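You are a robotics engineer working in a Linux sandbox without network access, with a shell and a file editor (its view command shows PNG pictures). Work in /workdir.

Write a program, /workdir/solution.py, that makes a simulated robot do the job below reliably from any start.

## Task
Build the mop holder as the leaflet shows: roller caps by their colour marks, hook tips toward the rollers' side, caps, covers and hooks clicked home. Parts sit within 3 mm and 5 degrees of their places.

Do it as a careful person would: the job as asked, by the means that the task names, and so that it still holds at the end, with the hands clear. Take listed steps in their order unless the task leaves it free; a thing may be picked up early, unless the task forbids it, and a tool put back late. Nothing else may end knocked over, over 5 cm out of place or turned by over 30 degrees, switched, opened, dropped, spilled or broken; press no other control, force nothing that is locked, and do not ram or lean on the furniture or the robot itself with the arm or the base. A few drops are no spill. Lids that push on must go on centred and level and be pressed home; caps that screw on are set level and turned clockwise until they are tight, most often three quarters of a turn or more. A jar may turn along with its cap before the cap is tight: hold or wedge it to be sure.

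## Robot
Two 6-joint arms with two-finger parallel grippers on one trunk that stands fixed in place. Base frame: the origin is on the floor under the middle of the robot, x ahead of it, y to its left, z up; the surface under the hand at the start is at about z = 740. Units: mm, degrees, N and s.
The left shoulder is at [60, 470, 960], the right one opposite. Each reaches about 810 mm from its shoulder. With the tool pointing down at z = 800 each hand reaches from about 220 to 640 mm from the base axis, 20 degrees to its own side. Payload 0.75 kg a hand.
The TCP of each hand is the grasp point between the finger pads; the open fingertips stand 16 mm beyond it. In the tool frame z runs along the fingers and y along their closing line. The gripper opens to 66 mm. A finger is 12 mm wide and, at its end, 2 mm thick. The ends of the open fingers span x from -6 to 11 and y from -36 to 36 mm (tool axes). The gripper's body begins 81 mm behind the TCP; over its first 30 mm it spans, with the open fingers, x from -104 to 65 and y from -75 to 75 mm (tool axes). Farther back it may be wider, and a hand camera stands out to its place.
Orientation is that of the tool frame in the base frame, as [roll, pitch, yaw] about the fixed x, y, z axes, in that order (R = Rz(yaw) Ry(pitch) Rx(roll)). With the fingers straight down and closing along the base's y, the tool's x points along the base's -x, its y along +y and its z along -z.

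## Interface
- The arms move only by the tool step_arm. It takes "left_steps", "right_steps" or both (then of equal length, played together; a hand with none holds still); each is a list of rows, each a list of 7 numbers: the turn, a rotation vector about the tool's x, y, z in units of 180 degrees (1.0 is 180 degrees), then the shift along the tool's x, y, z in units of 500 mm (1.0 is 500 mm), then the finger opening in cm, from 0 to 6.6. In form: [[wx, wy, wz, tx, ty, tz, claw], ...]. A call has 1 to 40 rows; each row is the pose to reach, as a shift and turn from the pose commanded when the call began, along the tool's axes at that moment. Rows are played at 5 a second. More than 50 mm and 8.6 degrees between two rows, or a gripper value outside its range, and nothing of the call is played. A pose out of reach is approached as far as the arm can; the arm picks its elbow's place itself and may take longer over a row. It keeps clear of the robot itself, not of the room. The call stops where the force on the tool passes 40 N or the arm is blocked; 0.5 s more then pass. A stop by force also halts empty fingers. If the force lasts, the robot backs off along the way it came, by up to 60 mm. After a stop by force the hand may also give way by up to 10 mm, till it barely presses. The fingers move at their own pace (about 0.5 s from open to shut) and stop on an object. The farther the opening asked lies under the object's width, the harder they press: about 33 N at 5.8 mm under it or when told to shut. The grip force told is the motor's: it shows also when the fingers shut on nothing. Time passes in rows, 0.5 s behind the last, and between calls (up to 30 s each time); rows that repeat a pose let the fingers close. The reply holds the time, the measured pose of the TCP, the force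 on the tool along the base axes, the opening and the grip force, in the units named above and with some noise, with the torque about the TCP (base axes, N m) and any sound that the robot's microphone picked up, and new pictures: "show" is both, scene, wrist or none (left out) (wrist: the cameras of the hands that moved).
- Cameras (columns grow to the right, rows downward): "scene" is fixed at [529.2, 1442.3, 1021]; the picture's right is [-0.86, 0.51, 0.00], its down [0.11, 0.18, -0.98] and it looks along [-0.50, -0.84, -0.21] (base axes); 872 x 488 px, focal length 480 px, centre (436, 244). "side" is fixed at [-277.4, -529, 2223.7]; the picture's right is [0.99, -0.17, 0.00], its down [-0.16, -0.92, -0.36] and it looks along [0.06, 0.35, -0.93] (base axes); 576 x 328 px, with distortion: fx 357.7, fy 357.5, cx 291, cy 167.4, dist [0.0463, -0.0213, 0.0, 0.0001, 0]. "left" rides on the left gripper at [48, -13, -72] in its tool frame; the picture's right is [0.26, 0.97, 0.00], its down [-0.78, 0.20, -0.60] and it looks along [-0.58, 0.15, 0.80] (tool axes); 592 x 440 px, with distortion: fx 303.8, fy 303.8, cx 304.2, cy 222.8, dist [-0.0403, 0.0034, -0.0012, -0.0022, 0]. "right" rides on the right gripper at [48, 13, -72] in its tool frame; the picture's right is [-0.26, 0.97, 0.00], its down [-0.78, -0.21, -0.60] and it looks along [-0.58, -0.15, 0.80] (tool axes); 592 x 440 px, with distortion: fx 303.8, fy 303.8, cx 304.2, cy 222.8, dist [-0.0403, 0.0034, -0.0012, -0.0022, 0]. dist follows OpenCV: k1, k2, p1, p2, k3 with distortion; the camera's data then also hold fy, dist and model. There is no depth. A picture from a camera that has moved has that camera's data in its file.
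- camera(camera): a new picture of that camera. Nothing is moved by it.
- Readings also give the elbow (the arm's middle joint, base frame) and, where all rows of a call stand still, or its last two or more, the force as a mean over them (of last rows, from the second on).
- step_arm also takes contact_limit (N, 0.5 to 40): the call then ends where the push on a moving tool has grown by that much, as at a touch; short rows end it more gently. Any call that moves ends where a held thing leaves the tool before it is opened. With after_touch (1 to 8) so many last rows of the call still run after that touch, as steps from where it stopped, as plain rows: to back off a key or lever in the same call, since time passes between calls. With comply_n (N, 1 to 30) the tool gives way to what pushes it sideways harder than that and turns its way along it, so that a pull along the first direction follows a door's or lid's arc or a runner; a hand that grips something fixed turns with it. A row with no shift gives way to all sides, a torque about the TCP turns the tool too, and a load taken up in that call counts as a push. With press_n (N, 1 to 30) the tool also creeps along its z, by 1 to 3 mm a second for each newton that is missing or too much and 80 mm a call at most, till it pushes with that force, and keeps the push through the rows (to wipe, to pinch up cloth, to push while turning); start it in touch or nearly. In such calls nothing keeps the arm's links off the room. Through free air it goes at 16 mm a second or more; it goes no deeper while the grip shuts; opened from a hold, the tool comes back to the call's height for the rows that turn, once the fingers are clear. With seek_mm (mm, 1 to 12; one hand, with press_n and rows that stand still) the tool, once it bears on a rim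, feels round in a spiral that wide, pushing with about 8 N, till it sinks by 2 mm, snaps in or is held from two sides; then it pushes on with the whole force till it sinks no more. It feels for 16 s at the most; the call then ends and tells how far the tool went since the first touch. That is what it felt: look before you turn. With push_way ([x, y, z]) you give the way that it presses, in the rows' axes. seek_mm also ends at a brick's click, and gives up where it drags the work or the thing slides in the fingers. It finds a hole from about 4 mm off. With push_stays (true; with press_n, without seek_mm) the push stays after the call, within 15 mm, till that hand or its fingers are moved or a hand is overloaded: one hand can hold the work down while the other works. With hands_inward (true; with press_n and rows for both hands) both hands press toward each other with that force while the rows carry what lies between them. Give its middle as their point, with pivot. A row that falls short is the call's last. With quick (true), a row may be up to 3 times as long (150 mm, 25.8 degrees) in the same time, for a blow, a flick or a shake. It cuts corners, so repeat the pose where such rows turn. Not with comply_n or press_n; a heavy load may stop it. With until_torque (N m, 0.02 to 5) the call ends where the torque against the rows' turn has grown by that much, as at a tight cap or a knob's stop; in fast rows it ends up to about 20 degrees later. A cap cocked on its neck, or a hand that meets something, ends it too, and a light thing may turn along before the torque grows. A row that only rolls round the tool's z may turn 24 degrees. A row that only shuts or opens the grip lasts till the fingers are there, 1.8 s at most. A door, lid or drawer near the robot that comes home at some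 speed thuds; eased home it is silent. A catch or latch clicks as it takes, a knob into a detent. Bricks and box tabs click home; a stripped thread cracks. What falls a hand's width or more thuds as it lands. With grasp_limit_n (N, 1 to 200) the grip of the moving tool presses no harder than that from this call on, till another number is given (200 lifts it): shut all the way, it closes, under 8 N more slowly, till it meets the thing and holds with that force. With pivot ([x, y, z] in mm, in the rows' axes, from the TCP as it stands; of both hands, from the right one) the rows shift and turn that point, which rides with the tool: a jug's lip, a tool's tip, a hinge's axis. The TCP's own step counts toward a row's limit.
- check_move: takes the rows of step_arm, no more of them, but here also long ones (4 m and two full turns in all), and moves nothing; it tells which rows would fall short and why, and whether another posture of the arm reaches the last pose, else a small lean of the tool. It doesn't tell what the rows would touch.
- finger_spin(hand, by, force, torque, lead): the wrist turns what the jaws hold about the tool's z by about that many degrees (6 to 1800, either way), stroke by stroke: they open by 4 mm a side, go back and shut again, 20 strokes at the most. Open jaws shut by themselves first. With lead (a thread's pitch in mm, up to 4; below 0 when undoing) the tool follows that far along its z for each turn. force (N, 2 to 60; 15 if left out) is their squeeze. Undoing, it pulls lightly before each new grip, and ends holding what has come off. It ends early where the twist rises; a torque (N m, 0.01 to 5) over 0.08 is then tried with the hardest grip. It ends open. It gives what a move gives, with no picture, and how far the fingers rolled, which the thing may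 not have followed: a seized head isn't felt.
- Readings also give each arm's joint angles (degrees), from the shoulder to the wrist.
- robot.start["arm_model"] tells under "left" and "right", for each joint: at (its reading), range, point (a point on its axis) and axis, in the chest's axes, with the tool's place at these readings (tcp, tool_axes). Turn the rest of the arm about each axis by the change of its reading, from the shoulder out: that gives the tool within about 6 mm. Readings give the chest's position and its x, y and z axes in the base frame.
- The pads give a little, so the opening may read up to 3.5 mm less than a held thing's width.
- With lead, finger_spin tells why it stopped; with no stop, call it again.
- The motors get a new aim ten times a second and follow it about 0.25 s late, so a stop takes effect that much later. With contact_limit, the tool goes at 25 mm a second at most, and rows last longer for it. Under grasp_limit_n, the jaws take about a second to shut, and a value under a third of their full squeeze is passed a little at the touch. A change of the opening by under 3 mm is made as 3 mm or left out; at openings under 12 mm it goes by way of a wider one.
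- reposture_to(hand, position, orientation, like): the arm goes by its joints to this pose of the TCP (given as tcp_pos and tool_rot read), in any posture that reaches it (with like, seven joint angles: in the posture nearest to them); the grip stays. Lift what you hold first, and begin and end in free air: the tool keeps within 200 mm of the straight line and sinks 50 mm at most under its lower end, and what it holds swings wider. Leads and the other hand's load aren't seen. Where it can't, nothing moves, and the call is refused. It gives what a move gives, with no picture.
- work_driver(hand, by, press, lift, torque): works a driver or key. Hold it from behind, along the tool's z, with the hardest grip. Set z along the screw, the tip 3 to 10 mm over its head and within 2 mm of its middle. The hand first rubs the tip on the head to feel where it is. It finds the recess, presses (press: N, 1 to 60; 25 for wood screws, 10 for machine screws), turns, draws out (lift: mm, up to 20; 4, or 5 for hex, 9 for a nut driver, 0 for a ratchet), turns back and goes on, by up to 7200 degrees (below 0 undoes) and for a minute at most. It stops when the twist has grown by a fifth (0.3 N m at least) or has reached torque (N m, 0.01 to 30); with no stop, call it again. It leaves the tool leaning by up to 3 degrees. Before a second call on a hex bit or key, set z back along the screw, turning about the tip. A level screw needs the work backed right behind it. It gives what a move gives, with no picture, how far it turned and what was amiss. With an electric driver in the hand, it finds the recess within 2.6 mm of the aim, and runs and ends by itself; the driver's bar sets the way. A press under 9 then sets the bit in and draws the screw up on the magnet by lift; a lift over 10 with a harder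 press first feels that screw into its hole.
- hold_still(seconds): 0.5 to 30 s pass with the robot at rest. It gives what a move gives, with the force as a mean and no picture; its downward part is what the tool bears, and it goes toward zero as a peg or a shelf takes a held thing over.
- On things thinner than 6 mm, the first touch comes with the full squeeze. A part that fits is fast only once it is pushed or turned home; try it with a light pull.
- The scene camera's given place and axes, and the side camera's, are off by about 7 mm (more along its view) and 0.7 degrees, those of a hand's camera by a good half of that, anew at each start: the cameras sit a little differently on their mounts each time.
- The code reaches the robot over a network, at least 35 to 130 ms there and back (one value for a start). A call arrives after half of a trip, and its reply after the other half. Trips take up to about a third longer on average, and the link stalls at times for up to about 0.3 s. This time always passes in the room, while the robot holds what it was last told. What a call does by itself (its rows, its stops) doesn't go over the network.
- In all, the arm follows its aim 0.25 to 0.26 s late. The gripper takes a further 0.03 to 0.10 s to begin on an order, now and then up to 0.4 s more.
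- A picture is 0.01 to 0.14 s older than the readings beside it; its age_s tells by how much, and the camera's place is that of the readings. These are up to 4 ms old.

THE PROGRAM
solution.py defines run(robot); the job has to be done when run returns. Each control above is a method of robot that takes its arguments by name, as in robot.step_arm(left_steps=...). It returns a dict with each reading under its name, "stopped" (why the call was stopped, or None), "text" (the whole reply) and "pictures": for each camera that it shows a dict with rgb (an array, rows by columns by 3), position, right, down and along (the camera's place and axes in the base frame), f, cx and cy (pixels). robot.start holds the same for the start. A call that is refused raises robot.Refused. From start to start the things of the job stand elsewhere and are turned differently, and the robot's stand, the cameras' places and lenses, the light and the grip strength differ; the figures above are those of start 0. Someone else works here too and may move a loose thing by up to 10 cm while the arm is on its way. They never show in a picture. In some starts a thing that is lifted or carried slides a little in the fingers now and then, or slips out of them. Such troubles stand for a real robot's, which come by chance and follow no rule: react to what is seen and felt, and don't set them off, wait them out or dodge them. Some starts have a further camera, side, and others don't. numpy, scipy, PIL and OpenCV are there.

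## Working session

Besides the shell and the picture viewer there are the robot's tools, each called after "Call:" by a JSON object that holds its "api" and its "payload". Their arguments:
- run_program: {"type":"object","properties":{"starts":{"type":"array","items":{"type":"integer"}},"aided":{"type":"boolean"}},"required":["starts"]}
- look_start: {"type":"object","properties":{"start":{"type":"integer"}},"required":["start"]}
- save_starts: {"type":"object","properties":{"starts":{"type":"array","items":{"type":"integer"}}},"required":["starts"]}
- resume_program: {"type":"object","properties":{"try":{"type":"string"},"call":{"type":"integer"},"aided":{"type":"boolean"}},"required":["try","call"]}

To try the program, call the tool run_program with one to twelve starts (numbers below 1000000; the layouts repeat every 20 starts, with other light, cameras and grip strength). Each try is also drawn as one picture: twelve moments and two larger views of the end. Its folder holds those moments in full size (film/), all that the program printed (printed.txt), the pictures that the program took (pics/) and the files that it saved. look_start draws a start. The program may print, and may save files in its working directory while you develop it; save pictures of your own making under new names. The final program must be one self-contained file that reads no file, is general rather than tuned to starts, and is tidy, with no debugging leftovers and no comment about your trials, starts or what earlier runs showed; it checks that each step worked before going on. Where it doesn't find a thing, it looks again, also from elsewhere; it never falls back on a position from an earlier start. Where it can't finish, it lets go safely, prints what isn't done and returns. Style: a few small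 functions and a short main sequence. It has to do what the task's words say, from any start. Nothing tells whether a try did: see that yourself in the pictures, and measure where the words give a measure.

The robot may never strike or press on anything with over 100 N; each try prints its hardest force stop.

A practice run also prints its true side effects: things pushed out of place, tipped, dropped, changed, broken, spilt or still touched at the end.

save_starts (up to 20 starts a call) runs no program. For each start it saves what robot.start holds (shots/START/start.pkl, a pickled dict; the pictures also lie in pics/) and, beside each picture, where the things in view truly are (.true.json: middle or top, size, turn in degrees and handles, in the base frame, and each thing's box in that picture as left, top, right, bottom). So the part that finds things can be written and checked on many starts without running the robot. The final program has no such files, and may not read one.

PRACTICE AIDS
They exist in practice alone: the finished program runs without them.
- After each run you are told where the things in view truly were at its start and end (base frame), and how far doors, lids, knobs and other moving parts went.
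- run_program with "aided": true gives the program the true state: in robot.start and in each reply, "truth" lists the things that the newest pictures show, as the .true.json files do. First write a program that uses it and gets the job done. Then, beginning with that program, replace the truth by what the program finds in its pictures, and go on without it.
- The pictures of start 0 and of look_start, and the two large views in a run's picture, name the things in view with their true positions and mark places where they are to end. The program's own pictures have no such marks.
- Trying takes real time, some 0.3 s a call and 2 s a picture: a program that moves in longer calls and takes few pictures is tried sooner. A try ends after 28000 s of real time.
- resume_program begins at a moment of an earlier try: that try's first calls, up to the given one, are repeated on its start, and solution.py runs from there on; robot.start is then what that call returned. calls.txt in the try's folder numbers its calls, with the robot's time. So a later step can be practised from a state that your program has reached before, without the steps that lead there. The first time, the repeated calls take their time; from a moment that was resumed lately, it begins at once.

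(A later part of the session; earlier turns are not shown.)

View /workdir/v/a.png

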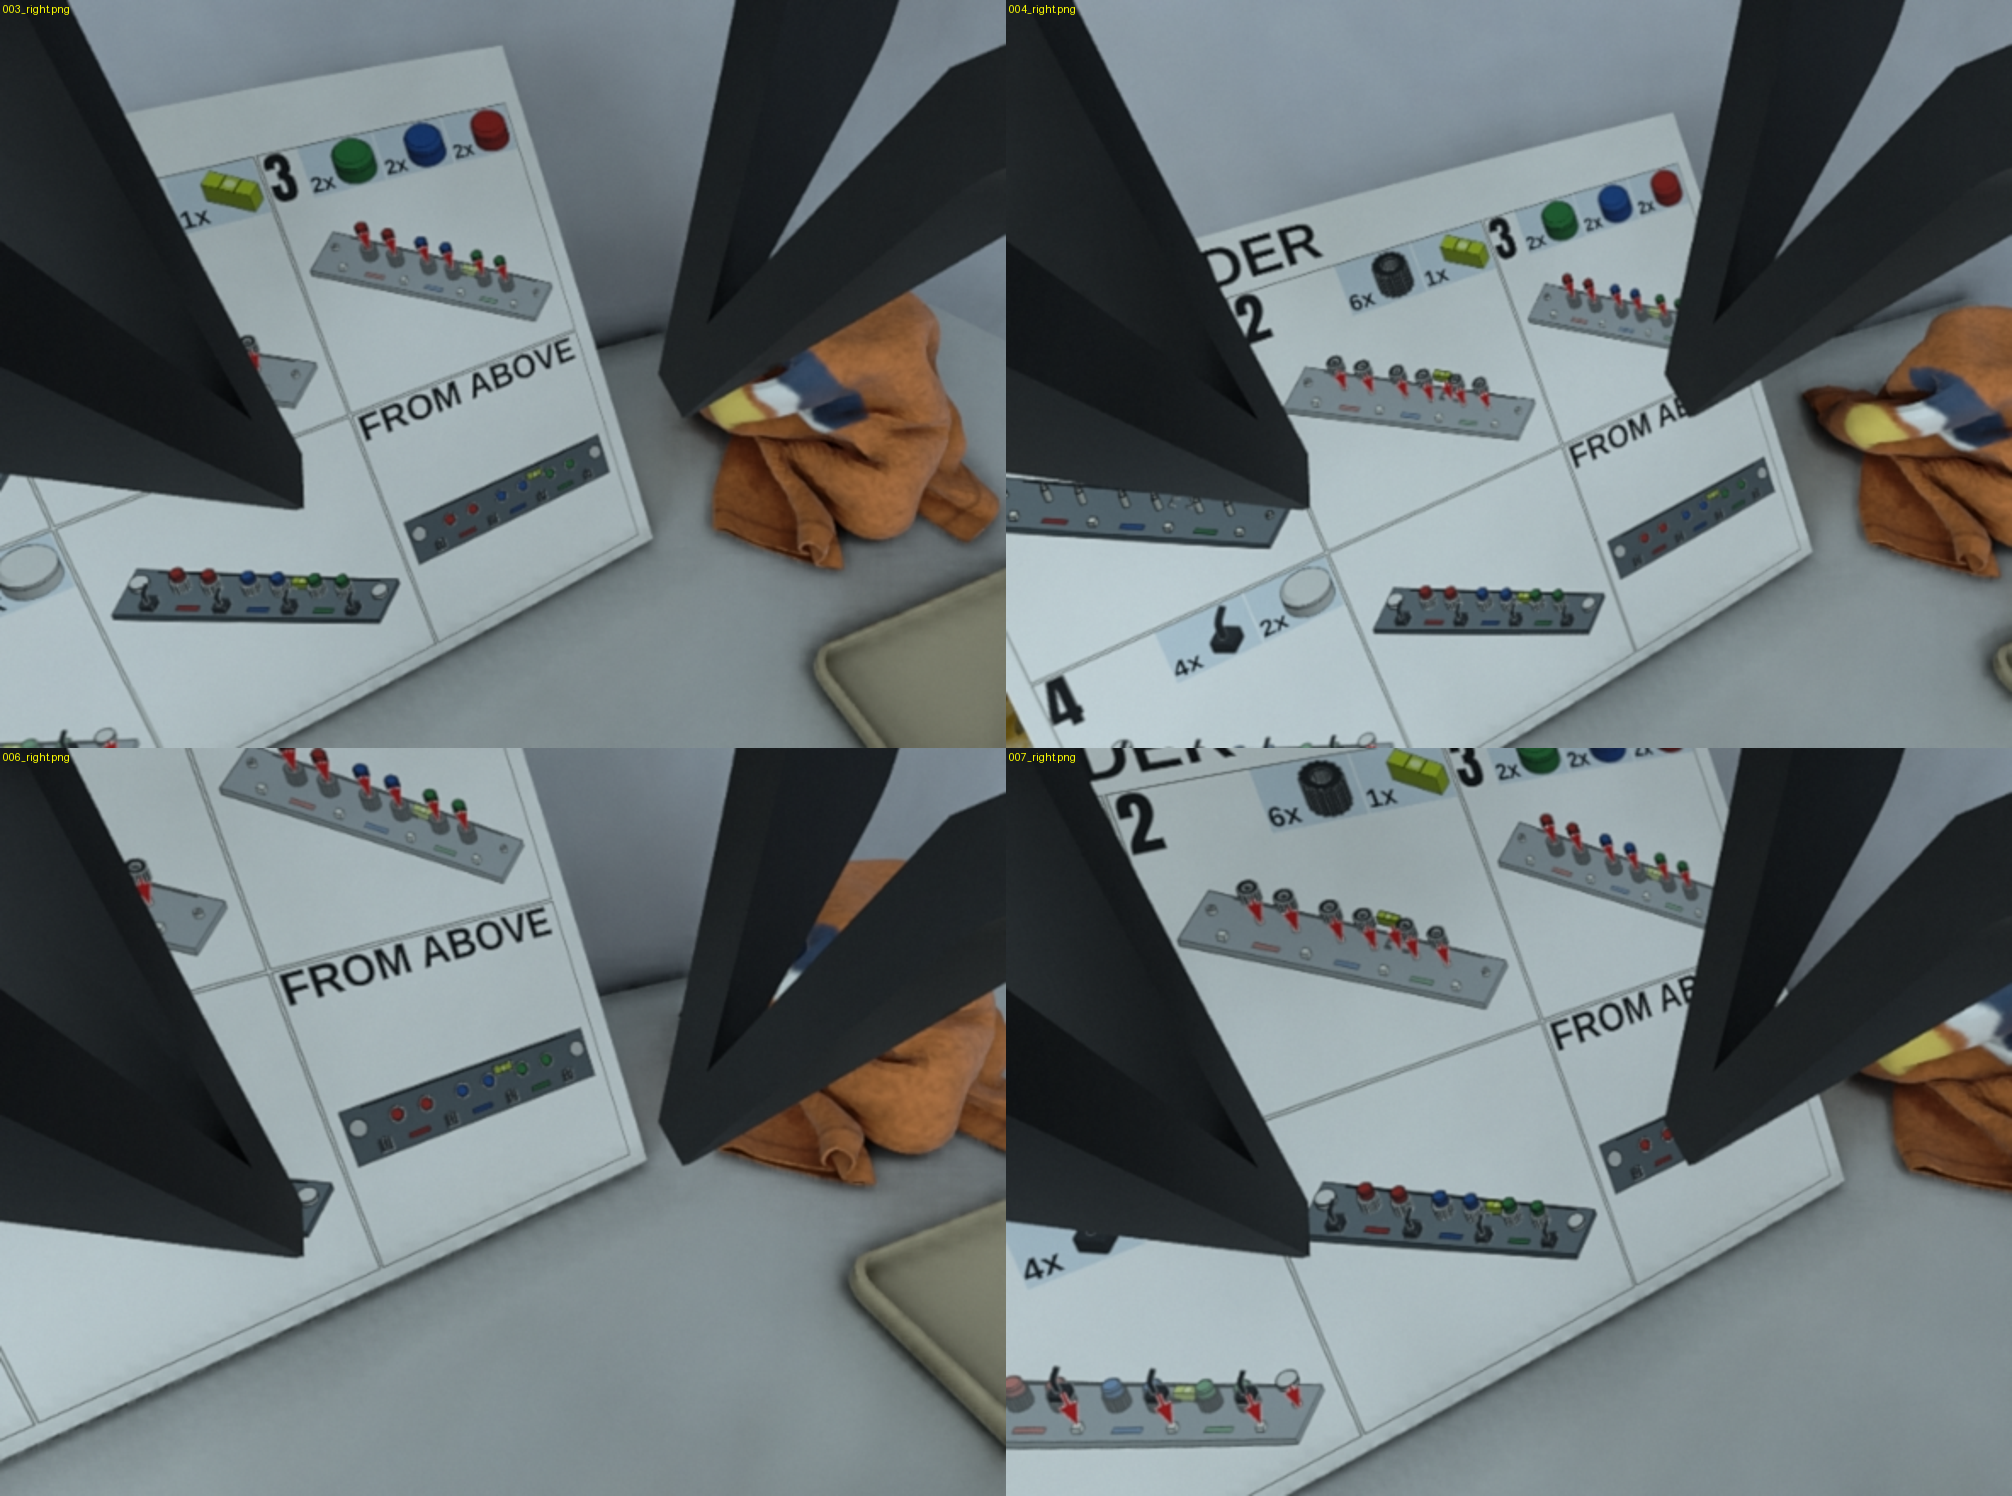

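View /workdir/v/b.png

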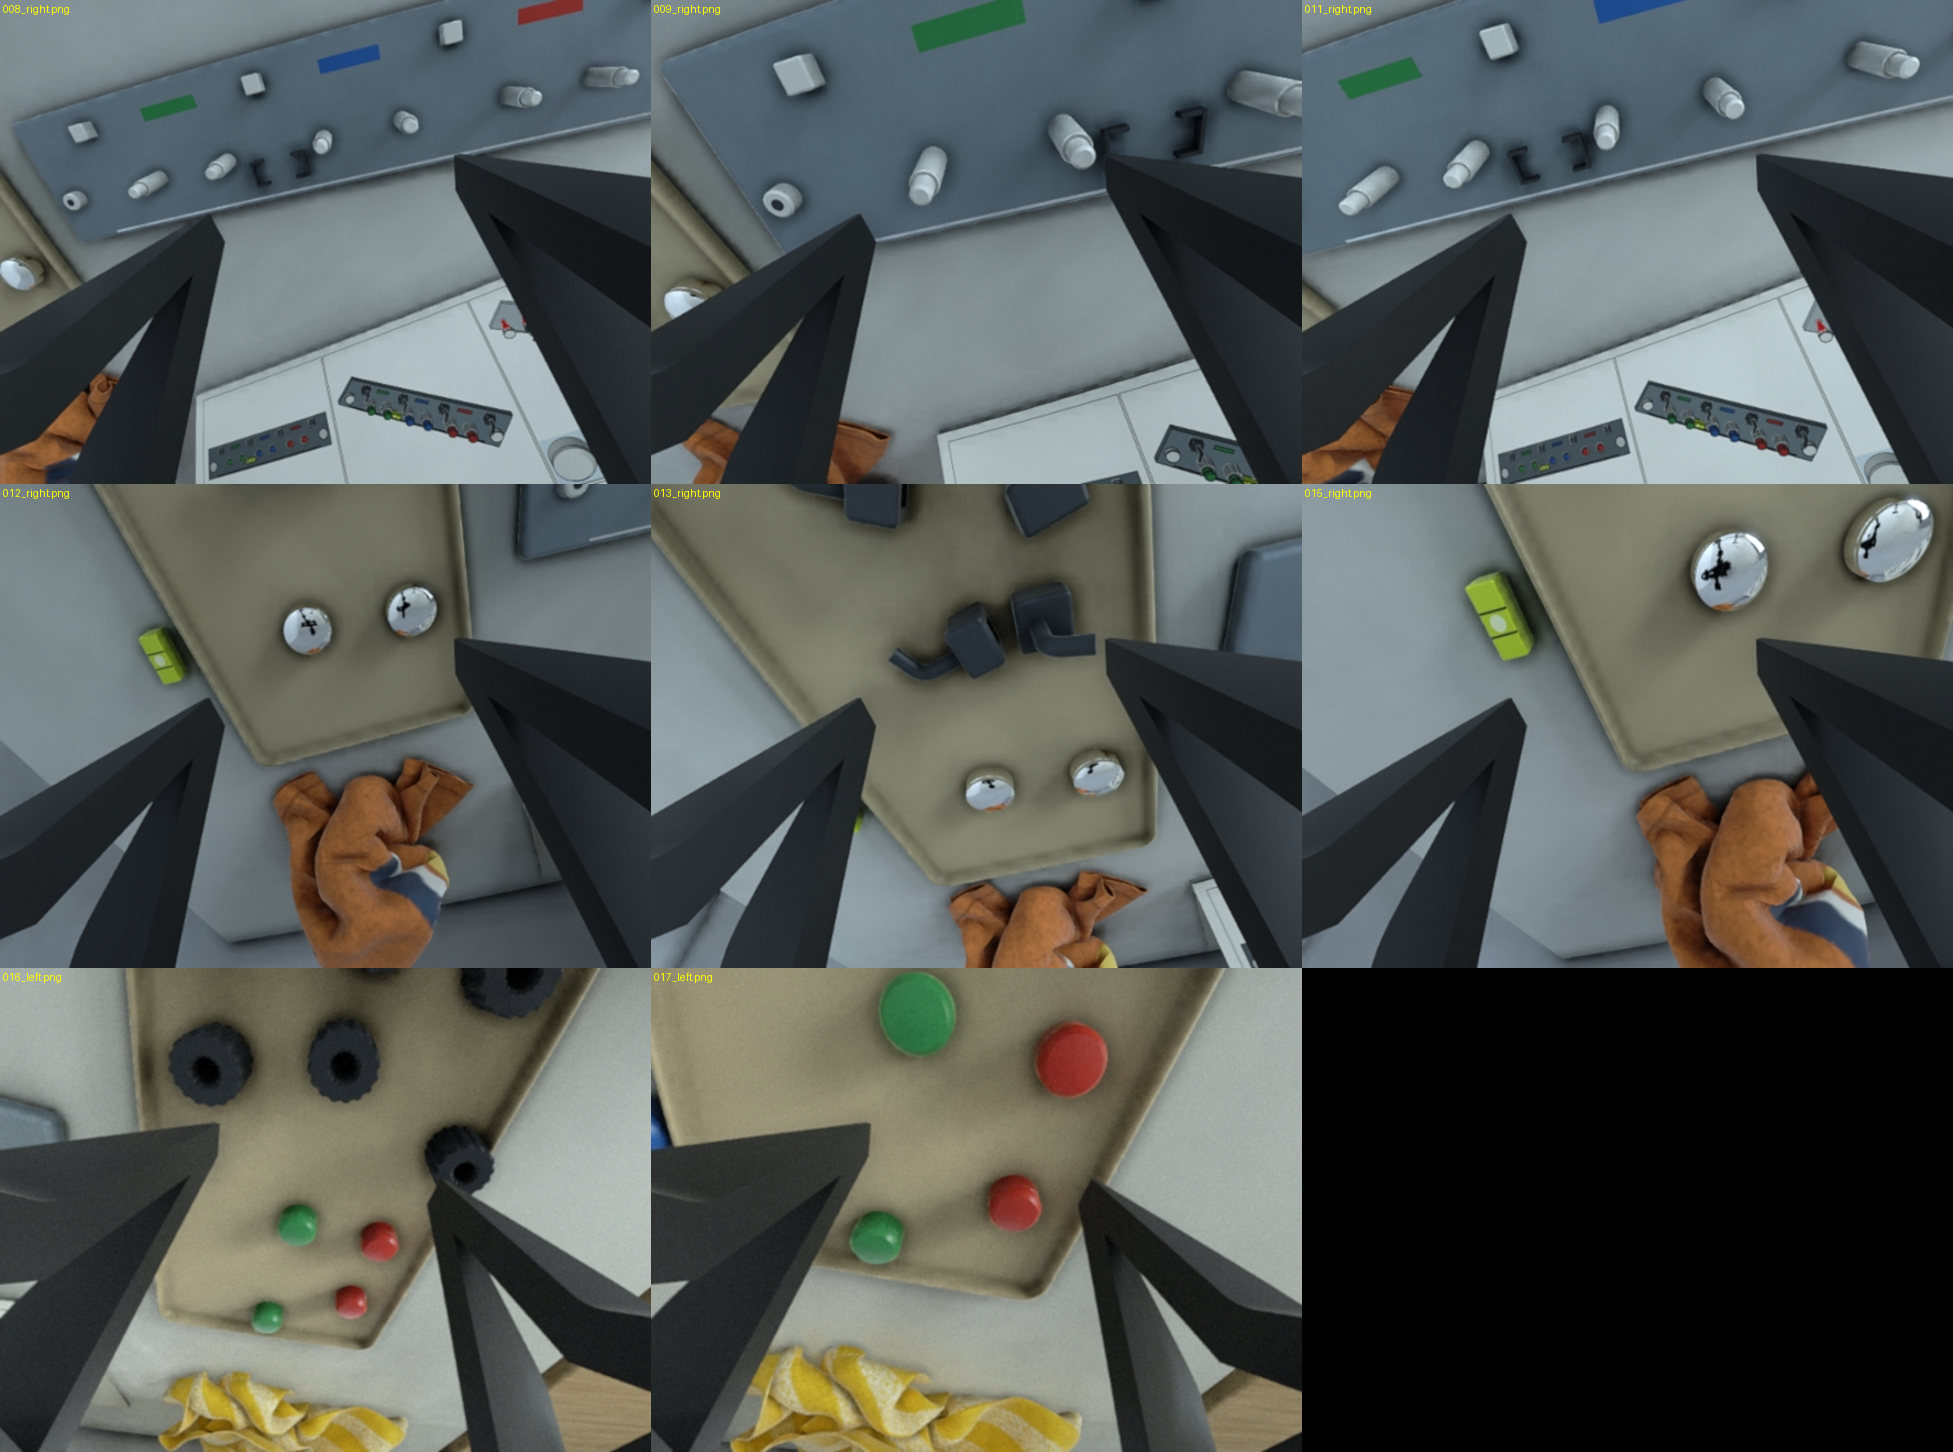

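View /workdir/v/g1.png

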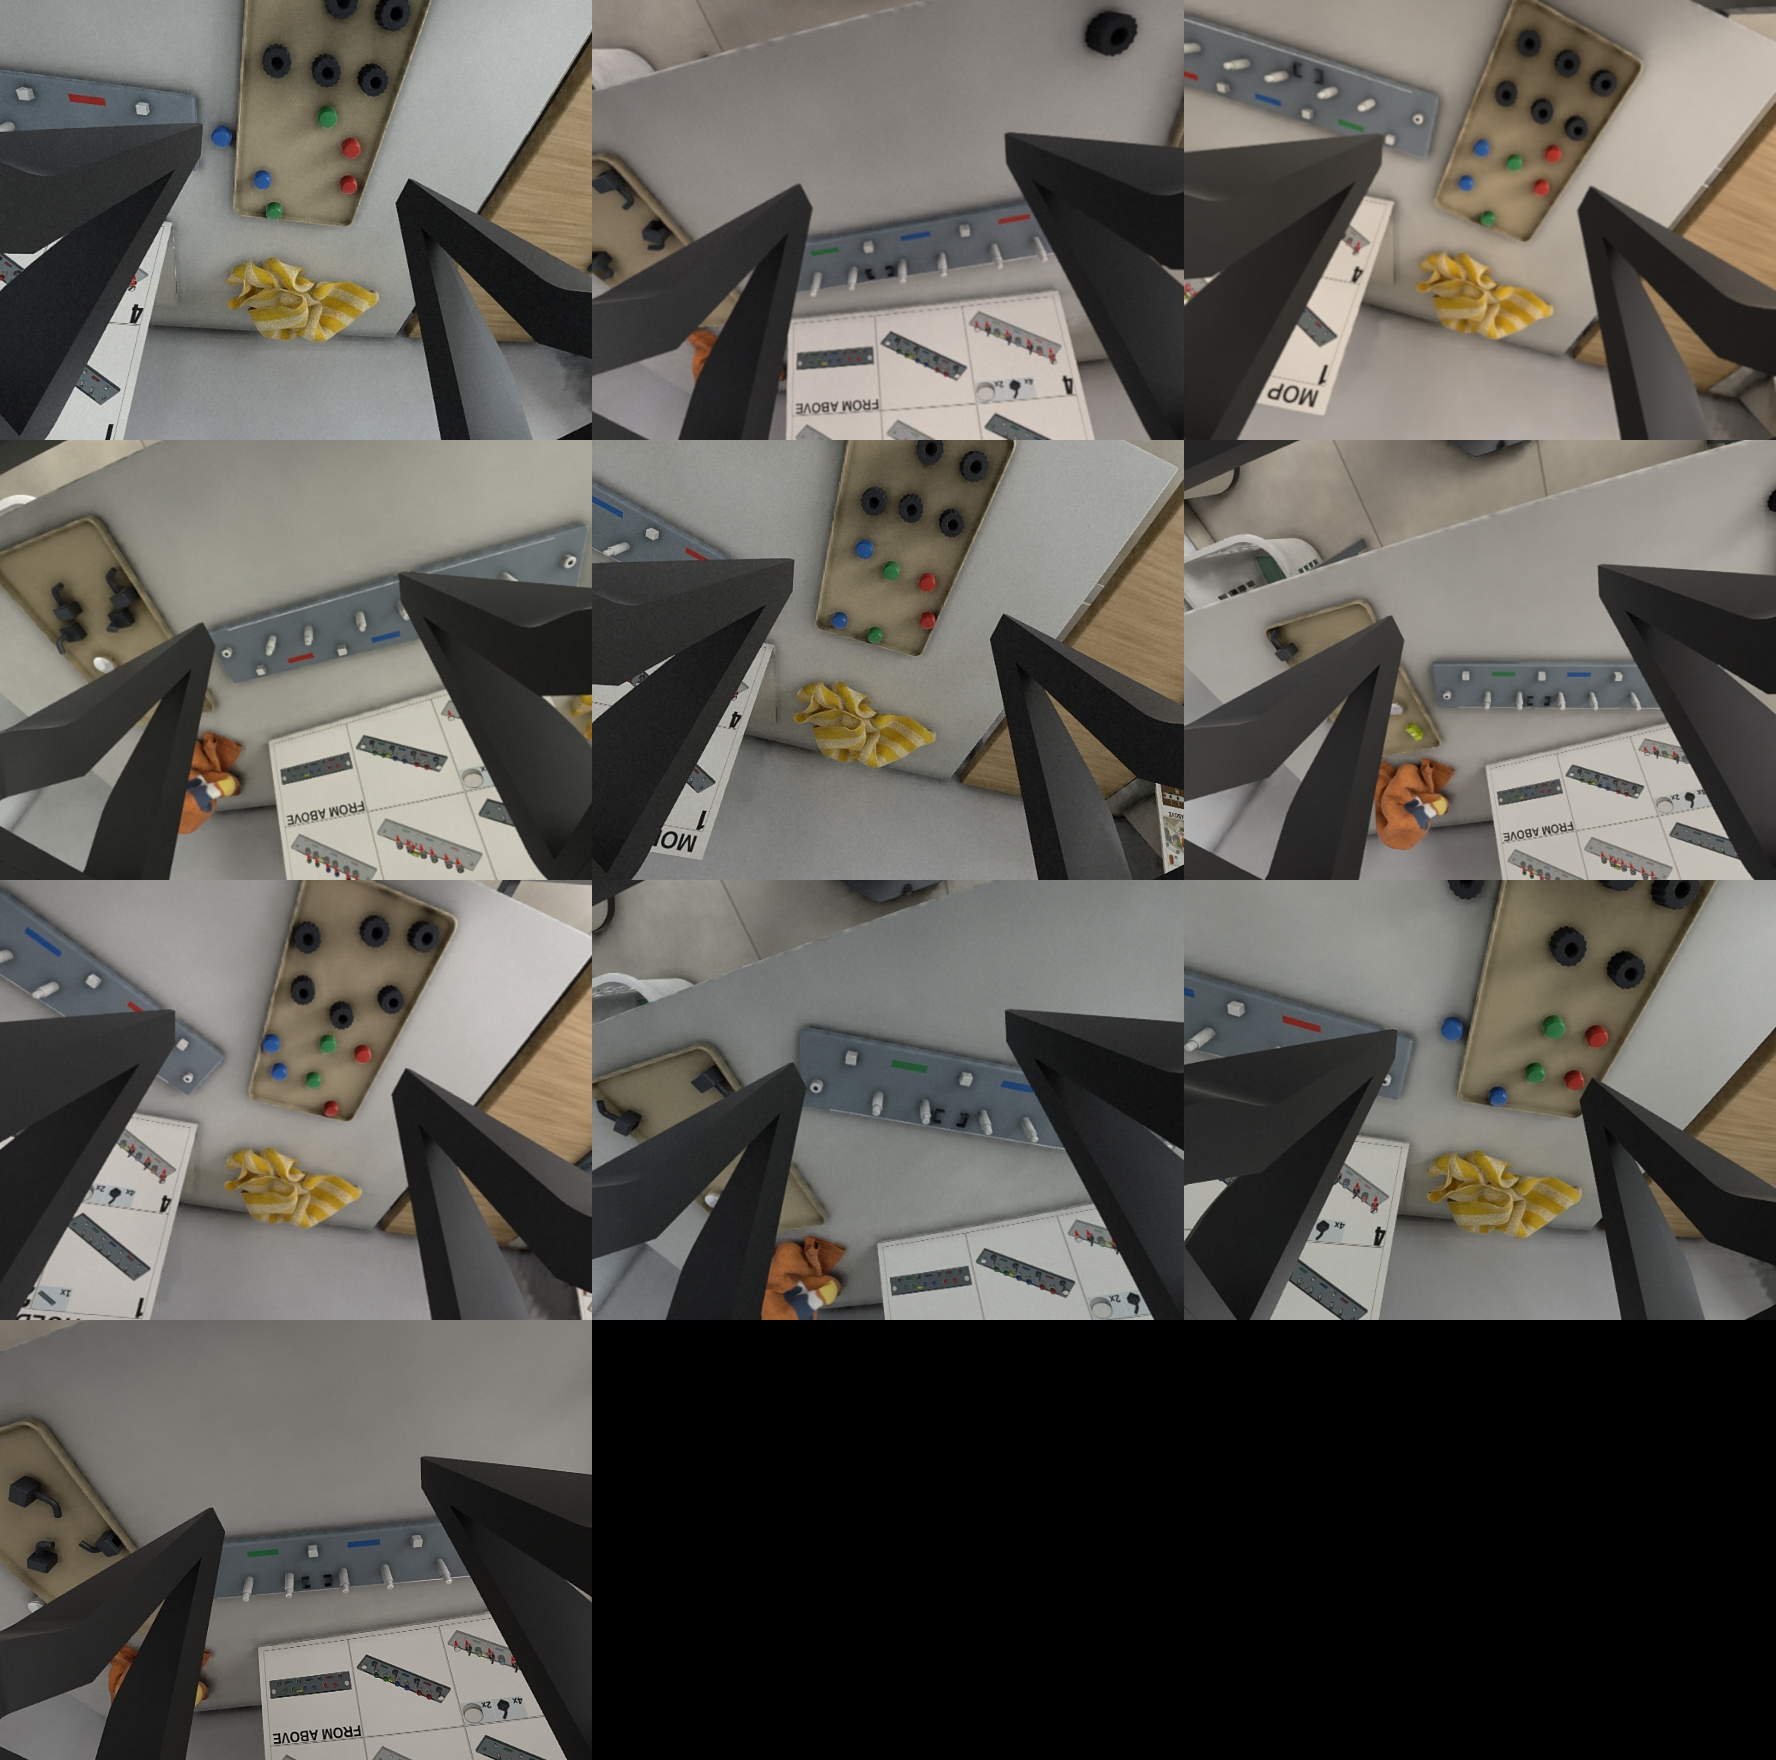

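```bash
cd /workdir; python3 - <<'E'
import json,glob,pickle
for s in range(20):
    T={}
    for f in glob.glob(f'shots/{s}/pics/*.true.json'):
        for t in json.load(open(f))['things']:
            T[(t['name'],tuple(t['centre']))]=t
    print(s,' '.join('%s(%d,%d,%d%s)'%(n[:2],*c,'' if t['tilt']==0 else ' T%d'%t['tilt']) for (n,c),t in T.items() if 'roller' in n), set(tuple(t['size']) for t in T.values()) if s in (0,1,2) else '')
E
```

```text
0 ru(290,325,756) ru(290,275,756) ru(290,225,756) ru(365,342,756) ru(335,276,756) ru(350,225,756) re(490,325,752) re(430,325,752) bl(495,176,748) bl(400,213,752) gr(524,270,752) gr(430,275,752) {(32.0, 12.0, 15.0), (22.0, 22.0, 16.0), (22.0, 24.0, 44.0), (28.0, 28.0, 24.0), (450.0, 90.0, 46.0)}
1 ru(319,407,756) ru(340,350,756) ru(346,301,756) ru(422,408,756) ru(400,358,756) ru(406,308,756) re(533,424,752) re(473,417,752) bl(511,330,752) bl(466,306,752) gr(566,383,752) gr(482,381,752) {(32.0, 12.0, 15.0), (22.0, 22.0, 16.0), (22.0, 24.0, 44.0), (28.0, 28.0, 24.0), (450.0, 90.0, 46.0)}
2 ru(316,311,756) ru(339,267,756) ru(323,199,756) ru(393,323,756) ru(398,273,756) ru(404,224,756) re(550,323,752) re(472,332,752) bl(543,239,752) bl(441,243,752) gr(580,277,752) gr(478,282,752) {(32.0, 12.0, 15.0), (22.0, 22.0, 16.0), (22.0, 24.0, 44.0), (28.0, 28.0, 24.0), (450.0, 90.0, 46.0)}
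3 ru(333,314,756) ru(334,264,756) ru(312,207,756) ru(421,320,756) ru(394,264,756) ru(430,213,756) re(575,329,752) re(501,327,752) bl(573,217,752) bl(474,215,752) gr(562,264,752) gr(474,265,752) 
4 ru(362,371,756) ru(380,322,756) ru(385,272,756) ru(436,377,756) ru(452,328,756) ru(445,278,756) re(575,390,752) re(515,384,752) bl(626,325,752) bl(524,285,752) gr(580,340,752) gr(542,334,752) 
5 ru(340,325,756) ru(340,275,756) ru(296,103,752) ru(400,325,756) ru(400,275,756) ru(400,225,756) re(530,336,752) re(480,325,752) bl(540,225,752) bl(492,173,748) gr(586,246,752) gr(448,288,752) 
6 ru(307,440,756) ru(302,390,756) ru(297,340,756) ru(367,434,756) ru(362,384,756) ru(357,334,756) re(463,428,752) re(411,422,752) bl(496,321,752) bl(437,327,752) gr(543,372,752) gr(441,376,752) 
7 ru(375,429,756) ru(375,379,756) ru(366,276,752) ru(435,429,756) ru(435,379,756) ru(441,337,756) re(568,450,752) re(515,429,752) bl(610,329,752) bl(499,339,752) gr(617,385,752) gr(515,379,752) 
8 ru(312,436,756) ru(324,384,756) ru(350,319,756) ru(384,434,756) ru(420,384,756) ru(404,330,756) re(565,424,752) re(464,433,752) bl(523,332,752) bl(484,311,752) gr(524,382,752) gr(464,383,752) 
9 ru(325,337,756) ru(326,287,756) ru(326,237,756) ru(394,331,756) ru(388,270,756) ru(361,174,752) re(525,339,752) re(465,338,752) bl(569,255,752) bl(494,185,748) gr(526,289,752) gr(466,288,752) 
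10 ru(409,386,756) ru(410,336,756) ru(410,286,756) ru(469,387,756) ru(470,337,756) ru(470,287,756) re(593,392,752) re(528,408,752) bl(632,277,752) bl(573,288,752) gr(610,339,752) gr(531,329,752) 
11 ru(301,397,756) ru(313,335,756) ru(344,273,756) ru(404,388,756) ru(373,337,756) ru(405,284,756) re(512,391,752) re(452,389,752) bl(497,243,748) bl(455,290,752) gr(513,341,752) gr(453,339,752) 
12 ru(270,449,756) ru(287,388,756) ru(310,324,756) ru(347,438,756) ru(347,388,756) ru(381,334,756) re(487,440,752) re(444,413,752) bl(529,336,752) bl(448,333,752) gr(526,383,752) gr(396,387,752) 
13 ru(340,375,756) ru(340,325,756) ru(344,258,756) ru(400,375,756) ru(434,321,756) ru(400,275,756) re(584,380,752) re(456,388,752) bl(509,228,748) bl(480,275,752) gr(540,340,752) gr(480,325,752) 
14 ru(388,390,756) ru(387,340,756) ru(387,290,756) ru(448,390,756) ru(447,340,756) ru(427,225,752) re(600,405,752) re(530,409,752) bl(605,270,752) bl(513,293,752) gr(587,339,752) gr(527,339,752) 
15 ru(340,325,756) ru(318,284,756) ru(328,229,756) ru(400,325,756) ru(400,275,756) ru(400,225,756) re(573,340,752) re(446,334,752) bl(511,174,748) bl(450,204,752) gr(566,248,752) gr(480,275,752) 
16 ru(347,306,756) ru(349,256,756) ru(350,206,756) ru(407,308,756) ru(408,258,756) ru(436,217,756) re(546,314,752) re(477,304,752) bl(591,234,752) bl(490,212,752) gr(535,277,752) gr(488,262,752) 
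17 ru(392,332,756) ru(391,282,756) ru(391,232,756) ru(452,331,756) ru(451,281,756) ru(451,231,756) re(633,304,752) re(499,321,752) bl(629,251,752) bl(508,177,748) gr(591,280,752) gr(531,280,752) 
18 ru(333,389,756) ru(332,339,756) ru(336,297,756) ru(393,388,756) ru(392,338,756) ru(391,288,756) re(571,405,752) re(437,404,752) bl(534,265,752) bl(481,236,748) gr(576,337,752) gr(444,328,752) 
19 ru(290,375,756) ru(290,325,756) ru(290,275,756) ru(350,375,756) ru(350,325,756) ru(327,224,752) re(514,365,752) re(440,396,752) bl(521,259,752) bl(430,275,752) gr(531,312,752) gr(403,331,752) 
```

```bash
cd /workdir; cat > k0.py <<'E'
import pickle, numpy as np
from scipy.spatial.transform import Rotation as Rot
np.set_printoptions(precision=2,suppress=True,linewidth=160)
L=pickle.load(open('runs/003_start0/log.pkl','rb'))
M=L[0]['arm_model']
print(L[3].keys())
def fk(h,q):
    m=M[h]; T=np.eye(4)
    for a,p,q0,qi in zip(m['axis'],m['point'],m['at'],q):
        R=Rot.from_rotvec(np.array(a)*np.radians(qi-q0)).as_matrix(); S=np.eye(4); S[:3,:3]=R; S[:3,3]=p-R@p; T=T@S
    E=np.eye(4); E[:3,:3]=np.array(m['tool_axes']).T; E[:3,3]=m['tcp']
    T=T@E; T[2,3]+=960; return T
for r in L:
    for h in ['right']:
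        T=fk(h,r[h+'_joint angles']); R=Rot.from_euler('xyz',r[h+'_tool_rot'],degrees=True).as_matrix()
        print(np.array(r[h+'_joint angles']),T[:3,3]-r[h+'_tcp_pos'],Rot.from_matrix(T[:3,:3]@R.T).as_rotvec(degrees=True), r['chest position'])
for h in M:
    T=fk(h,[0]*7); print(T)
    m=M[h]; T=np.eye(4)
    for a,p,q0 in zip(m['axis'],m['point'],m['at']):
        print(T[:3,:3]@a, T[:3,:3]@p+T[:3,3])
        R=Rot.from_rotvec(np.array(a)*np.radians(-q0)).as_matrix(); S=np.eye(4); S[:3,:3]=R; S[:3,3]=p-R@p; T=T@S
for r in L:
    for h,p in r['pictures'].items():
        if h in M:
            R=Rot.from_euler('xyz',r[h+'_tool_rot'],degrees=True).as_matrix()
            print(h,R.T@(p['position']-r[h+'_tcp_pos']),(R.T@p['right']*100),R.T@p['down']*100,R.T@p['along']*100,p['age_s'])
print(L[-1]['truth'] if 'truth' in L[-1] else None)
E
python3 k0.py | cut -c1-400
```

```text
dict_keys(['stopped', 'text', 'clock', 'left_tcp_pos', 'left_tool_rot', 'left_force', 'left_wrist_torque', 'left_gripper_width', 'left_finger_force', 'left_joint angles', 'left_elbow', 'right_tcp_pos', 'right_tool_rot', 'right_force', 'right_wrist_torque', 'right_gripper_width', 'right_finger_force', 'right_joint angles', 'right_elbow', "right joints allow a turn about the tool's z of", 'chest pos
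[54.4 28.5  0.  60.   0.  92.2 54.3] [ 0.01 -0.06  0.25] [ 0.04 -0.04 -0.05] [-0.1, -0.0, 960.0]
[54.4 28.5  0.  60.   0.  92.2 54.3] [-0.09 -0.06  0.15] [ 0.04 -0.04 -0.05] [-0.1, -0.0, 960.0]
[41.3 32.7  0.  53.3 -6.  86.6 41.5] [ 0.44 -0.33  0.42] [ 0.02 -0.07 -0.11] [-0.1, -0.0, 960.0]
[ 33.9  28.4   0.   66.5 -11.7  70.2  36.2] [0.46 0.06 0.13] [-0.   -0.09  0.03] [-0.1, -0.0, 960.0]
[ 42.   45.8   0.   28.5 -13.5  88.5  40.1] [-0.24  0.37  0.64] [ 0.04 -0.09  0.05] [-0.1, -0.0, 960.0]
[ 34.1  31.5   0.   80.3 -13.8  54.   41. ] [ 0.41 -0.11  0.68] [ 0.02 -0.13 -0.04] [-0.1, -0.0, 960.0]
[ 42.   43.3   0.   53.2 -14.6  67.2  45.6] [-0.18 -0.06 -0.06] [0.04 0.04 0.01] [-0.1, -0.0, 960.0]
[41.9 46.   0.  49.2  6.2 91.7 42. ] [-0.12 -0.01 -0.28] [-0.02  0.02 -0.04] [-0.1, -0.0, 960.0]
[35.2 34.1  0.  88.6  0.9 59.8 34.8] [ 0.16  0.65 -0.18] [-0.   -0.07 -0.04] [-0.1, -0.0, 960.0]
[44.3 41.2  0.  67.9 -0.7 69.  44.3] [ 0.31 -0.26 -0.18] [-0.04 -0.07 -0.03] [-0.1, -0.0, 960.0]
[  7.5  13.6   0.  106.5   0.4  61.3   7.1] [ 0.2  -0.06  0.36] [-0.03 -0.12 -0.05] [-0.1, -0.0, 960.0]
[ 11.5   8.9   0.  129.4  -0.3  41.3  11.6] [ 0.47  0.41 -0.04] [-0.01 -0.09  0.07] [-0.1, -0.0, 960.0]
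[ -1.5  21.1   0.  108.4   0.6  49.   -1.8] [ 0.25 -0.09  0.27] [ 0.02 -0.07 -0.04] [-0.1, -0.0, 960.0]
[ -1.5  21.2   0.  108.3   0.6  49.1  -1.8] [-0.15  0.01 -0.13] [0.02 0.03 0.06] [-0.1, -0.0, 960.0]
[ -1.5  21.2   0.  108.2   0.6  49.1  -1.8] [0.13 0.29 0.09] [ 0.02 -0.07  0.06] [-0.1, -0.0, 960.0]
[[   1.      0.     -0.    119.37]
 [  -0.      1.      0.    470.05]
 [   0.     -0.      1.   1759.69]
 [   0.      0.      0.      1.  ]]
[ 0.  0. -1.] [ 60.  470.  -48.1]
[0. 1. 0.] [ 60. 470.   0.]
[0. 0. 0.] [ 60. 470.   0.]
[ 0.  1. -0.] [119.52 470.02 299.95]
[ 0. -0. -1.] [119.46 470.01 500.04]
[ 0.  1. -0.] [119.48 469.98 599.98]
[-0. -0. -1.] [119.45 470.05 704.68]
[[   1.     -0.     -0.    119.4 ]
 [   0.      1.      0.   -469.99]
 [   0.     -0.      1.   1759.8 ]
 [   0.      0.      0.      1.  ]]
[0. 0. 1.] [  60. -470.  -48.]
[-0.  1.  0.] [  60. -470.    0.]
[0. 0. 0.] [  60. -470.    0.]
[-0.  1.  0.] [ 119.57 -470.    300.02]
[-0. -0.  1.] [ 119.6  -470.05  499.97]
[ 0.  1. -0.] [ 119.51 -470.05  599.98]
[-0.  0.  1.] [ 119.48 -469.96  704.79]
right [ 46.77  13.63 -71.42] [-25.45  96.71  -0.12] [-77.51 -20.46 -59.77] [-57.83 -15.12  80.17] 0.017
left [ 47.82 -14.11 -70.59] [25.73 96.63 -0.09] [-77.45  20.56 -59.82] [-57.79  15.46  80.14] 0.022
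right [ 46.95  13.5  -71.64] [-25.42  96.72  -0.14] [-77.54 -20.46 -59.75] [-57.82 -15.08  80.18] 0.023
right [ 47.16  13.64 -71.19] [-25.38  96.73  -0.2 ] [-77.5  -20.45 -59.81] [-57.9  -15.02  80.15] 0.016
right [ 47.46  13.15 -71.49] [-25.41  96.72  -0.22] [-77.52 -20.5  -59.75] [-57.83 -15.01  80.19] 0.013
right [ 47.13  13.26 -71.16] [-25.4   96.72  -0.15] [-77.5  -20.46 -59.8 ] [-57.87 -15.07  80.14] 0.032
right [ 47.31  13.42 -71.32] [-25.39  96.73  -0.22] [-77.55 -20.48 -59.73] [-57.82 -14.99  80.2 ] 0.016
right [ 47.02  13.32 -71.6 ] [-25.35  96.74  -0.02] [-77.54 -20.33 -59.78] [-57.83 -15.13  80.17] 0.043
right [ 46.69  13.93 -71.63] [-25.45  96.71  -0.09] [-77.47 -20.44 -59.84] [-57.89 -15.16  80.12] 0.028
right [ 47.13  13.7  -71.41] [-25.39  96.73  -0.11] [-77.51 -20.42 -59.8 ] [-57.87 -15.08  80.16] 0.035
right [ 47.44  13.51 -71.54] [-25.37  96.73  -0.06] [-77.51 -20.37 -59.81] [-57.87 -15.12  80.14] 0.036
right [ 47.    13.58 -71.45] [-25.32  96.74  -0.03] [-77.52 -20.31 -59.8 ] [-57.86 -15.12  80.14] 0.042
right [ 46.96  13.32 -71.66] [-25.47  96.7   -0.14] [-77.52 -20.51 -59.74] [-57.8  -15.12  80.2 ] 0.027
left [ 47.96 -13.78 -70.5 ] [25.8  96.61  0.01] [-77.48  20.7  -59.74] [-57.71  15.4   80.2 ] 0.019
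left [ 47.69 -14.02 -70.45] [25.87 96.61  0.02] [-77.38  20.73 -59.85] [-57.81  15.47  80.12] 0.047
[{'name': 'mop holder plate', 'centre': [427.0, -80.0, 763.0], 'size': [450.0, 90.0, 46.0], 'yaw': -94.0, 'tilt': 0, 'foot_top_z': [740.0, 785.0]}, {'name': 'rubber roller', 'centre': [290.0, 325.0, 756.0], 'size': [28.0, 28.0, 24.0], 'yaw': 90.0, 'tilt': 0, 'foot_top_z': [744.0, 768.0]}, {'name': 'rubber roller', 'centre': [290.0, 275.0, 756.0], 'size': [28.0, 28.0, 24.0], 'yaw': 90.0, 'tilt': 0,
```

```bash
cd /workdir; cat > dev.py <<'E'
import os, sys, pickle, time
import numpy as np
from scipy.spatial.transform import Rotation as Rot
np.set_printoptions(precision=2,suppress=True,linewidth=170)
SH={'left':np.array([60,470,960.]),'right':np.array([60,-470,960.])}
def rx(a): return Rot.from_euler('x',a,degrees=True).as_matrix()
def ry(a): return Rot.from_euler('y',a,degrees=True).as_matrix()
def rz(a): return Rot.from_euler('z',a,degrees=True).as_matrix()
def T(R=np.eye(3),p=(0,0,0)):
    M=np.eye(4); M[:3,:3]=R; M[:3,3]=p; return M
inv=np.linalg.inv
def frames(h,q):
    F=[T(rz(q[0]),SH[h])]
    for R,p in ((ry(q[1]),(0,0,0)),(ry(q[2]),(59.5,0,300)),(rz(q[3]),(0,0,200)),(ry(q[4]),(0,0,100)),(rz(q[5]),(0,0,199.8))):
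        F.append(F[-1]@T(R,p) if len(F)<5 else F[-1]@T(R,p))
    return F
def fk(h,q): return frames(h,q)[-1]
def jac(h,q):
    F=frames(h,q); p=F[-1][:3,3]; J=[]
    for f,a in zip(F,(2,1,1,2,1,2)):
        z=f[:3,a]; J.append([*np.cross(z,p-f[:3,3]),*z])
    return np.array(J).T
def ik(h,M,near=None):
    w=M[:3,3]-199.8*M[:3,2]-SH[h]
    q0=np.degrees(np.arctan2(w[1],w[0])); r=np.hypot(w[0],w[1]); d=np.linalg.norm(w); a=np.hypot(59.5,300); off=np.degrees(np.arctan2(59.5,300))
    c=np.clip((d*d-a*a-300**2)/(2*a*300),-1,1); e=np.degrees(np.arccos(c))
    q1=np.degrees(np.arctan2(r,w[2])-np.arctan2(300*np.sin(np.radians(e)),a+300*c))-off
    q2=e+off
    W=(rz(q0)@ry(q1+q2)).T@M[:3,:3]
    q3,q4,q5=Rot.from_matrix(W).as_euler('ZYZ',degrees=True)
    return np.array([q0,q1,q2,q3,q4,q5])
def qread(r,h):
    q=np.delete(np.array(r[h+'_joint angles']),2)
    return q*([-1,1,1,-1,1,-1] if h=='left' else 1)
def pose(r,h): return T(Rot.from_euler('xyz',r[h+'_tool_rot'],degrees=True).as_matrix(),r[h+'_tcp_pos'])
def down(p,yaw=0,lean=0,roll=0): return T(rz(yaw)@ry(-lean)@rx(roll)@np.diag([-1.,1,-1]),p)
def row(M0,M,claw):
    D=inv(M0)@M
    return [*(Rot.from_matrix(D[:3,:3]).as_rotvec(degrees=True)/180),*(D[:3,3]/500),claw]
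def interp(A,B,mm=35,deg=8):
    w=Rot.from_matrix(A[:3,:3].T@B[:3,:3]).as_rotvec(); d=B[:3,3]-A[:3,3]
    n=int(max(np.linalg.norm(d)/mm,np.degrees(np.linalg.norm(w))/deg))+1
    return [T(A[:3,:3]@Rot.from_rotvec(w*k/n).as_matrix(),A[:3,3]+d*k/n) for k in range(1,n+1)]
class Arm:
    def __init__(s,robot,h,log):
        s.robot=robot; s.h=h; s.r=robot.start; s.log=log; s.cmd=pose(s.r,h); s.claw=6.6
    def rec(s,r,tag=''):
        s.r=r; r['cmd']=s.cmd.copy(); r['hand']=s.h; r['tag']=tag; s.log.append(r); return r
    def sync(s,M):
        r=s.robot.reposture_to(hand=s.h,position=list(M[:3,3]),orientation=list(Rot.from_matrix(M[:3,:3]).as_euler('xyz',degrees=True)))
        s.cmd=M.copy(); return s.rec(r,'sync')
    def play(s,Ms,claw=None,tag='',**kw):
        if claw is not None: s.claw=claw
        r=s.robot.step_arm(**{s.h+'_steps':[row(s.cmd,M,s.claw) for M in Ms]},**kw)
        s.cmd=Ms[-1].copy(); return s.rec(r,tag)
    def go(s,M,claw=None,mm=35,hold=1,**kw): return s.play(interp(s.cmd,M,mm)+[M]*hold,claw,**kw)
    def tell(s,t=''):
        r=s.r;h=s.h;q=qread(r,h); F=np.r_[np.array(r[h+'_force'])/1000,r[h+'_wrist_torque']]
        print(t,h[0],'t%.1f'%r['clock'],'dp',pose(r,h)[:3,3]-s.cmd[:3,3],'dq',ik(h,pose(r,h))-ik(h,s.cmd),'tau',jac(h,q).T@F,r['stopped'] or '')
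E
cat > solution.py <<'E'
import sys; sys.path.insert(0,'/workdir')
from dev import *
def run(robot):
    log=[robot.start]; t0=time.time()
    a=Arm(robot,'right',log); b=Arm(robot,'left',log)
    b.sync(down([350,350,1000])); b.tell('sync'); print(b.r['text'])
    M=down([420,-150,880],30)
    a.sync(M); a.tell('sync')
    for k in range(3):
        a.rec(robot.hold_still(seconds=1.0+2*k)); a.tell('hold')
    q=ik('right',M)
    for sg in (1,-1):
        for amp in (3,2,1.5,1,0.5):
            a.play([fk('right',q-sg*4)]*2+[fk('right',q-sg*2)]+[fk('right',q)]*2); 
            if amp==3: a.tell('from %d'%sg)
            a.play([fk('right',q+sg*amp)]*3); a.tell('push %.1f'%amp)
    for amp in (3,2,1.5):
        a.play([fk('right',q+3)]*2+[M]*2); a.tell('pre')
        a.play([fk('right',q+(-1)**k*amp*(1-k/8)) for k in range(1,9)]+[M]); a.tell('dither1 %.1f'%amp)
        a.play([fk('right',q+3)]*2+[M]*2); a.tell('pre')
        a.play([fk('right',q+(-1)**k*amp*(1-k/8)) for k in range(1,9) for _ in (0,1)]+[M]); a.tell('dither2 %.1f'%amp)
    print('time',time.time()-t0); t0=time.time()
    for p,yaw,lean,roll in [([400,-100,950],0,-20,0),([400,-200,900],0,-20,0),([420,-120,850],0,-20,0),([420,-220,830],0,-20,0),([410,-220,820],30,0,0),([420,-160,820],60,0,0),([430,-230,830],90,10,0),
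        ([430,-120,830],90,20,0),([430,-20,830],75,20,0),([380,-60,830],30,20,0),([380,-230,830],0,20,0),([400,-280,800],0,0,0),([440,-250,820],-60,0,0),([440,-150,830],-90,0,0),([440,-180,830],-120,0,0)]:
        a.go(down(p,yaw,lean,roll),show='wrist',tag='plate'); a.tell()
    a.go(down([350,-350,1000]))
    for p,yaw,lean,roll in [([400,100,950],0,-20,0),([420,100,850],0,-20,0),([410,100,820],-30,0,0),([420,60,820],-60,0,0),([430,130,830],-90,10,0),
        ([430,0,830],-75,20,0),([380,60,830],-30,20,0),([400,120,800],0,0,0),([440,100,820],60,0,0)]:
        b.go(down(p,yaw,lean,roll),show='wrist',tag='plate'); b.tell()
    print('time',time.time()-t0)
    b.go(down([330,60,830],0,-20))
    for c in (6.6,5,3.5,2,1,0):
        b.play([b.cmd]*3,c,show='wrist',tag='fing'); print(b.r['left_gripper_width'],b.r['left_finger_force'])
    pickle.dump(log,open('log.pkl','wb'))
E
```

```text
(no output)
```

Call:
{"api": "run_program", "payload": {"starts": [0]}}

```text
start 0: the program crashed; ended at 14 s after 6 calls; force stops 0; side effects: none; picture: runs/004_start0/film.png
truly, at the start (base frame, mm): mop holder plate middle [427.0, -80.0, 763.0], turned -94.0 degrees; rubber roller middle [290.0, 325.0, 756.0], turned 90.0 degrees; rubber roller middle [290.0, 275.0, 756.0], turned 90.0 degrees; rubber roller middle [290.0, 225.0, 756.0], turned 90.0 degrees; rubber roller middle [365.0, 342.0, 756.0], turned 143.0 degrees; rubber roller middle [335.0, 276.0, 756.0], turned 8.0 degrees; rubber roller middle [350.0, 225.0, 756.0], turned 90.0 degrees; spirit level middle [444.0, -530.0, 747.0], turned 176.0 degrees; red roller cap middle [490.0, 325.0, 752.0], turned 90.0 degrees; red roller cap middle [430.0, 325.0, 752.0], turned 90.0 degrees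; blue roller cap middle [495.0, 176.0, 748.0], turned 105.0 degrees; blue roller cap middle [400.0, 213.0, 752.0], turned -95.0 degrees; green roller cap middle [524.0, 270.0, 752.0], turned -152.0 degrees; green roller cap middle [430.0, 275.0, 752.0], turned 90.0 degrees; cloth hook middle [310.0, -377.0, 755.0], turned -173.0 degrees; cloth hook middle [297.0, -437.0, 755.0], turned -122.0 degrees
truly, at the end (base frame, mm): mop holder plate middle [427.0, -80.0, 763.0], turned -94.0 degrees; rubber roller middle [290.0, 325.0, 756.0], turned 90.0 degrees; rubber roller middle [290.0, 275.0, 756.0], turned 90.0 degrees; rubber roller middle [290.0, 225.0, 756.0], turned 90.0 degrees; rubber roller middle [365.0, 342.0, 756.0], turned 143.0 degrees; rubber roller middle [335.0, 276.0, 756.0], turned 8.0 degrees; rubber roller middle [350.0, 225.0, 756.0], turned 90.0 degrees; spirit level middle [444.0, -530.0, 747.0], turned 176.0 degrees; red roller cap middle [490.0, 325.0, 752.0], turned 90.0 degrees; red roller cap middle [430.0, 325.0, 752.0], turned 90.0 degrees; blue roller cap middle [495.0, 176.0, 748.0], turned 105.0 degrees; blue roller cap middle [400.0, 213.0, 752.0], turned -95.0 degrees; green roller cap middle [524.0, 270.0, 752.0], turned -152.0 degrees; green roller cap middle [430.0, 275.0, 752.0], turned 90.0 degrees; cloth hook middle [310.0, -377.0, 755.0], turned -173.0 degrees; cloth hook middle [297.0, -437.0, 755.0], turned -122.0 degrees
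sync l t1.2 dp [ 0.6 -1.9 -8.6] dq [-0.26  1.65 -0.1  -0.02  0.06 -0.15] tau [-0.3   0.11 -1.51 -0.2  -0.91 -0.01] 
clock: 1.2
left_tcp_pos: [350.6, 348.1, 991.4]
left_tool_rot: [179.4, -1.5, 179.9]
left_force: [4.6, -3.0, 0.7]
left_wrist_torque: [0.06, 0.15, 0.01]
left_gripper_width: 66.0
left_finger_force: 0.1
left_joint angles: [22.8, -5.6, 0.0, 109.7, 0.0, 77.6, 22.6]
left_elbow: [88.0, 458.0, 1264.0]
right_tcp_pos: [347.0, -69.1, 1003.2]
right_tool_rot: [-179.4, -0.4, -179.9]
right_force: [-0.7, -1.2, -0.6]
right_wrist_torque: [-0.02, -0.01, 0.0]
right_gripper_width: 66.0
right_finger_force: 0.1
right_joint angles: [54.4, 28.5, 0.0, 60.0, 0.0, 92.2, 54.3]
right_elbow: [173.8, -311.1, 1195.1]
chest position: [-0.1, -0.0, 960.0]
chest axes: [[1.0, 0.0, 0.0], [0.0, 1.0, 0.0], [0.0, 0.0, 1.0]]
sync r t2.6 dp [-1.5  0.2 -1.2] dq [ 0.13  0.23 -0.16  0.01  0.43  0.23] tau [ 0.11 -0.95 -0.9   0.04 -0.17  0.  ] 
hold r t4.2 dp [-1.1 -0.7 -2.8] dq [ 0.02  0.36 -0.05  0.02  0.29 -0.19] tau [-0.52 -0.79 -0.62 -0.2  -0.02  0.03] 
hold r t7.8 dp [-1.3 -1.4 -4. ] dq [-0.04  0.4   0.13  0.04  0.17 -0.16] tau [ 0.3  -0.82 -0.43  0.14  0.1   0.04] 
hold r t13.3 dp [-1.5 -1.7 -4.8] dq [-0.06  0.46  0.2   0.07  0.15 -0.18] tau [ 0.14 -0.85 -0.24  0.02  0.26  0.01] 
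Traceback (most recent call last):
  File "solution.py", line 14, in run
    a.play([fk('right',q-sg*4)]*2+[fk('right',q-sg*2)]+[fk('right',q)]*2);
    ~~~~~~^^^^^^^^^^^^^^^^^^^^^^^^^^^^^^^^^^^^^^^^^^^^^^^^^^^^^^^^^^^^^^^
  File "/workdir/dev.py", line 54, in play
    r=s.robot.step_arm(**{s.h+'_steps':[row(s.cmd,M,s.claw) for M in Ms]},**kw)
Refused: row 1 steps farther than a row can; nothing moved
```

```bash
cd /workdir; python3 - <<'E'
s=open('solution.py').read()
s=s.replace("a.play([fk('right',q-sg*4)]*2+","a.go(M); a.play([fk('right',q-sg*1.5)]+[fk('right',q-sg*3)]*2+").replace("fk('right',q-sg*2)]+","fk('right',q-sg*1.5)]+").replace("for amp in (3,2,1.5,1,0.5)","for amp in (1.5,1,0.5)").replace("if amp==3","if amp==1.5")
s=s.replace("for amp in (3,2,1.5):","for amp in (1.5,1):").replace("a.play([fk('right',q+3)]*2+[M]*2)","a.play([fk('right',q+1.5),fk('right',q+3),fk('right',q+3),fk('right',q+1.5)]+[M]*2)").replace("amp*(1-k/8)","amp*(1-k/8)*np.array([1,1,-1,1,1,1])")
s=s.replace("    for amp in (1.5,1):","    a.go(M)\n    for amp in (1.5,1):")
open('solution.py','w').write(s)
E
```

```text
(no output)
```

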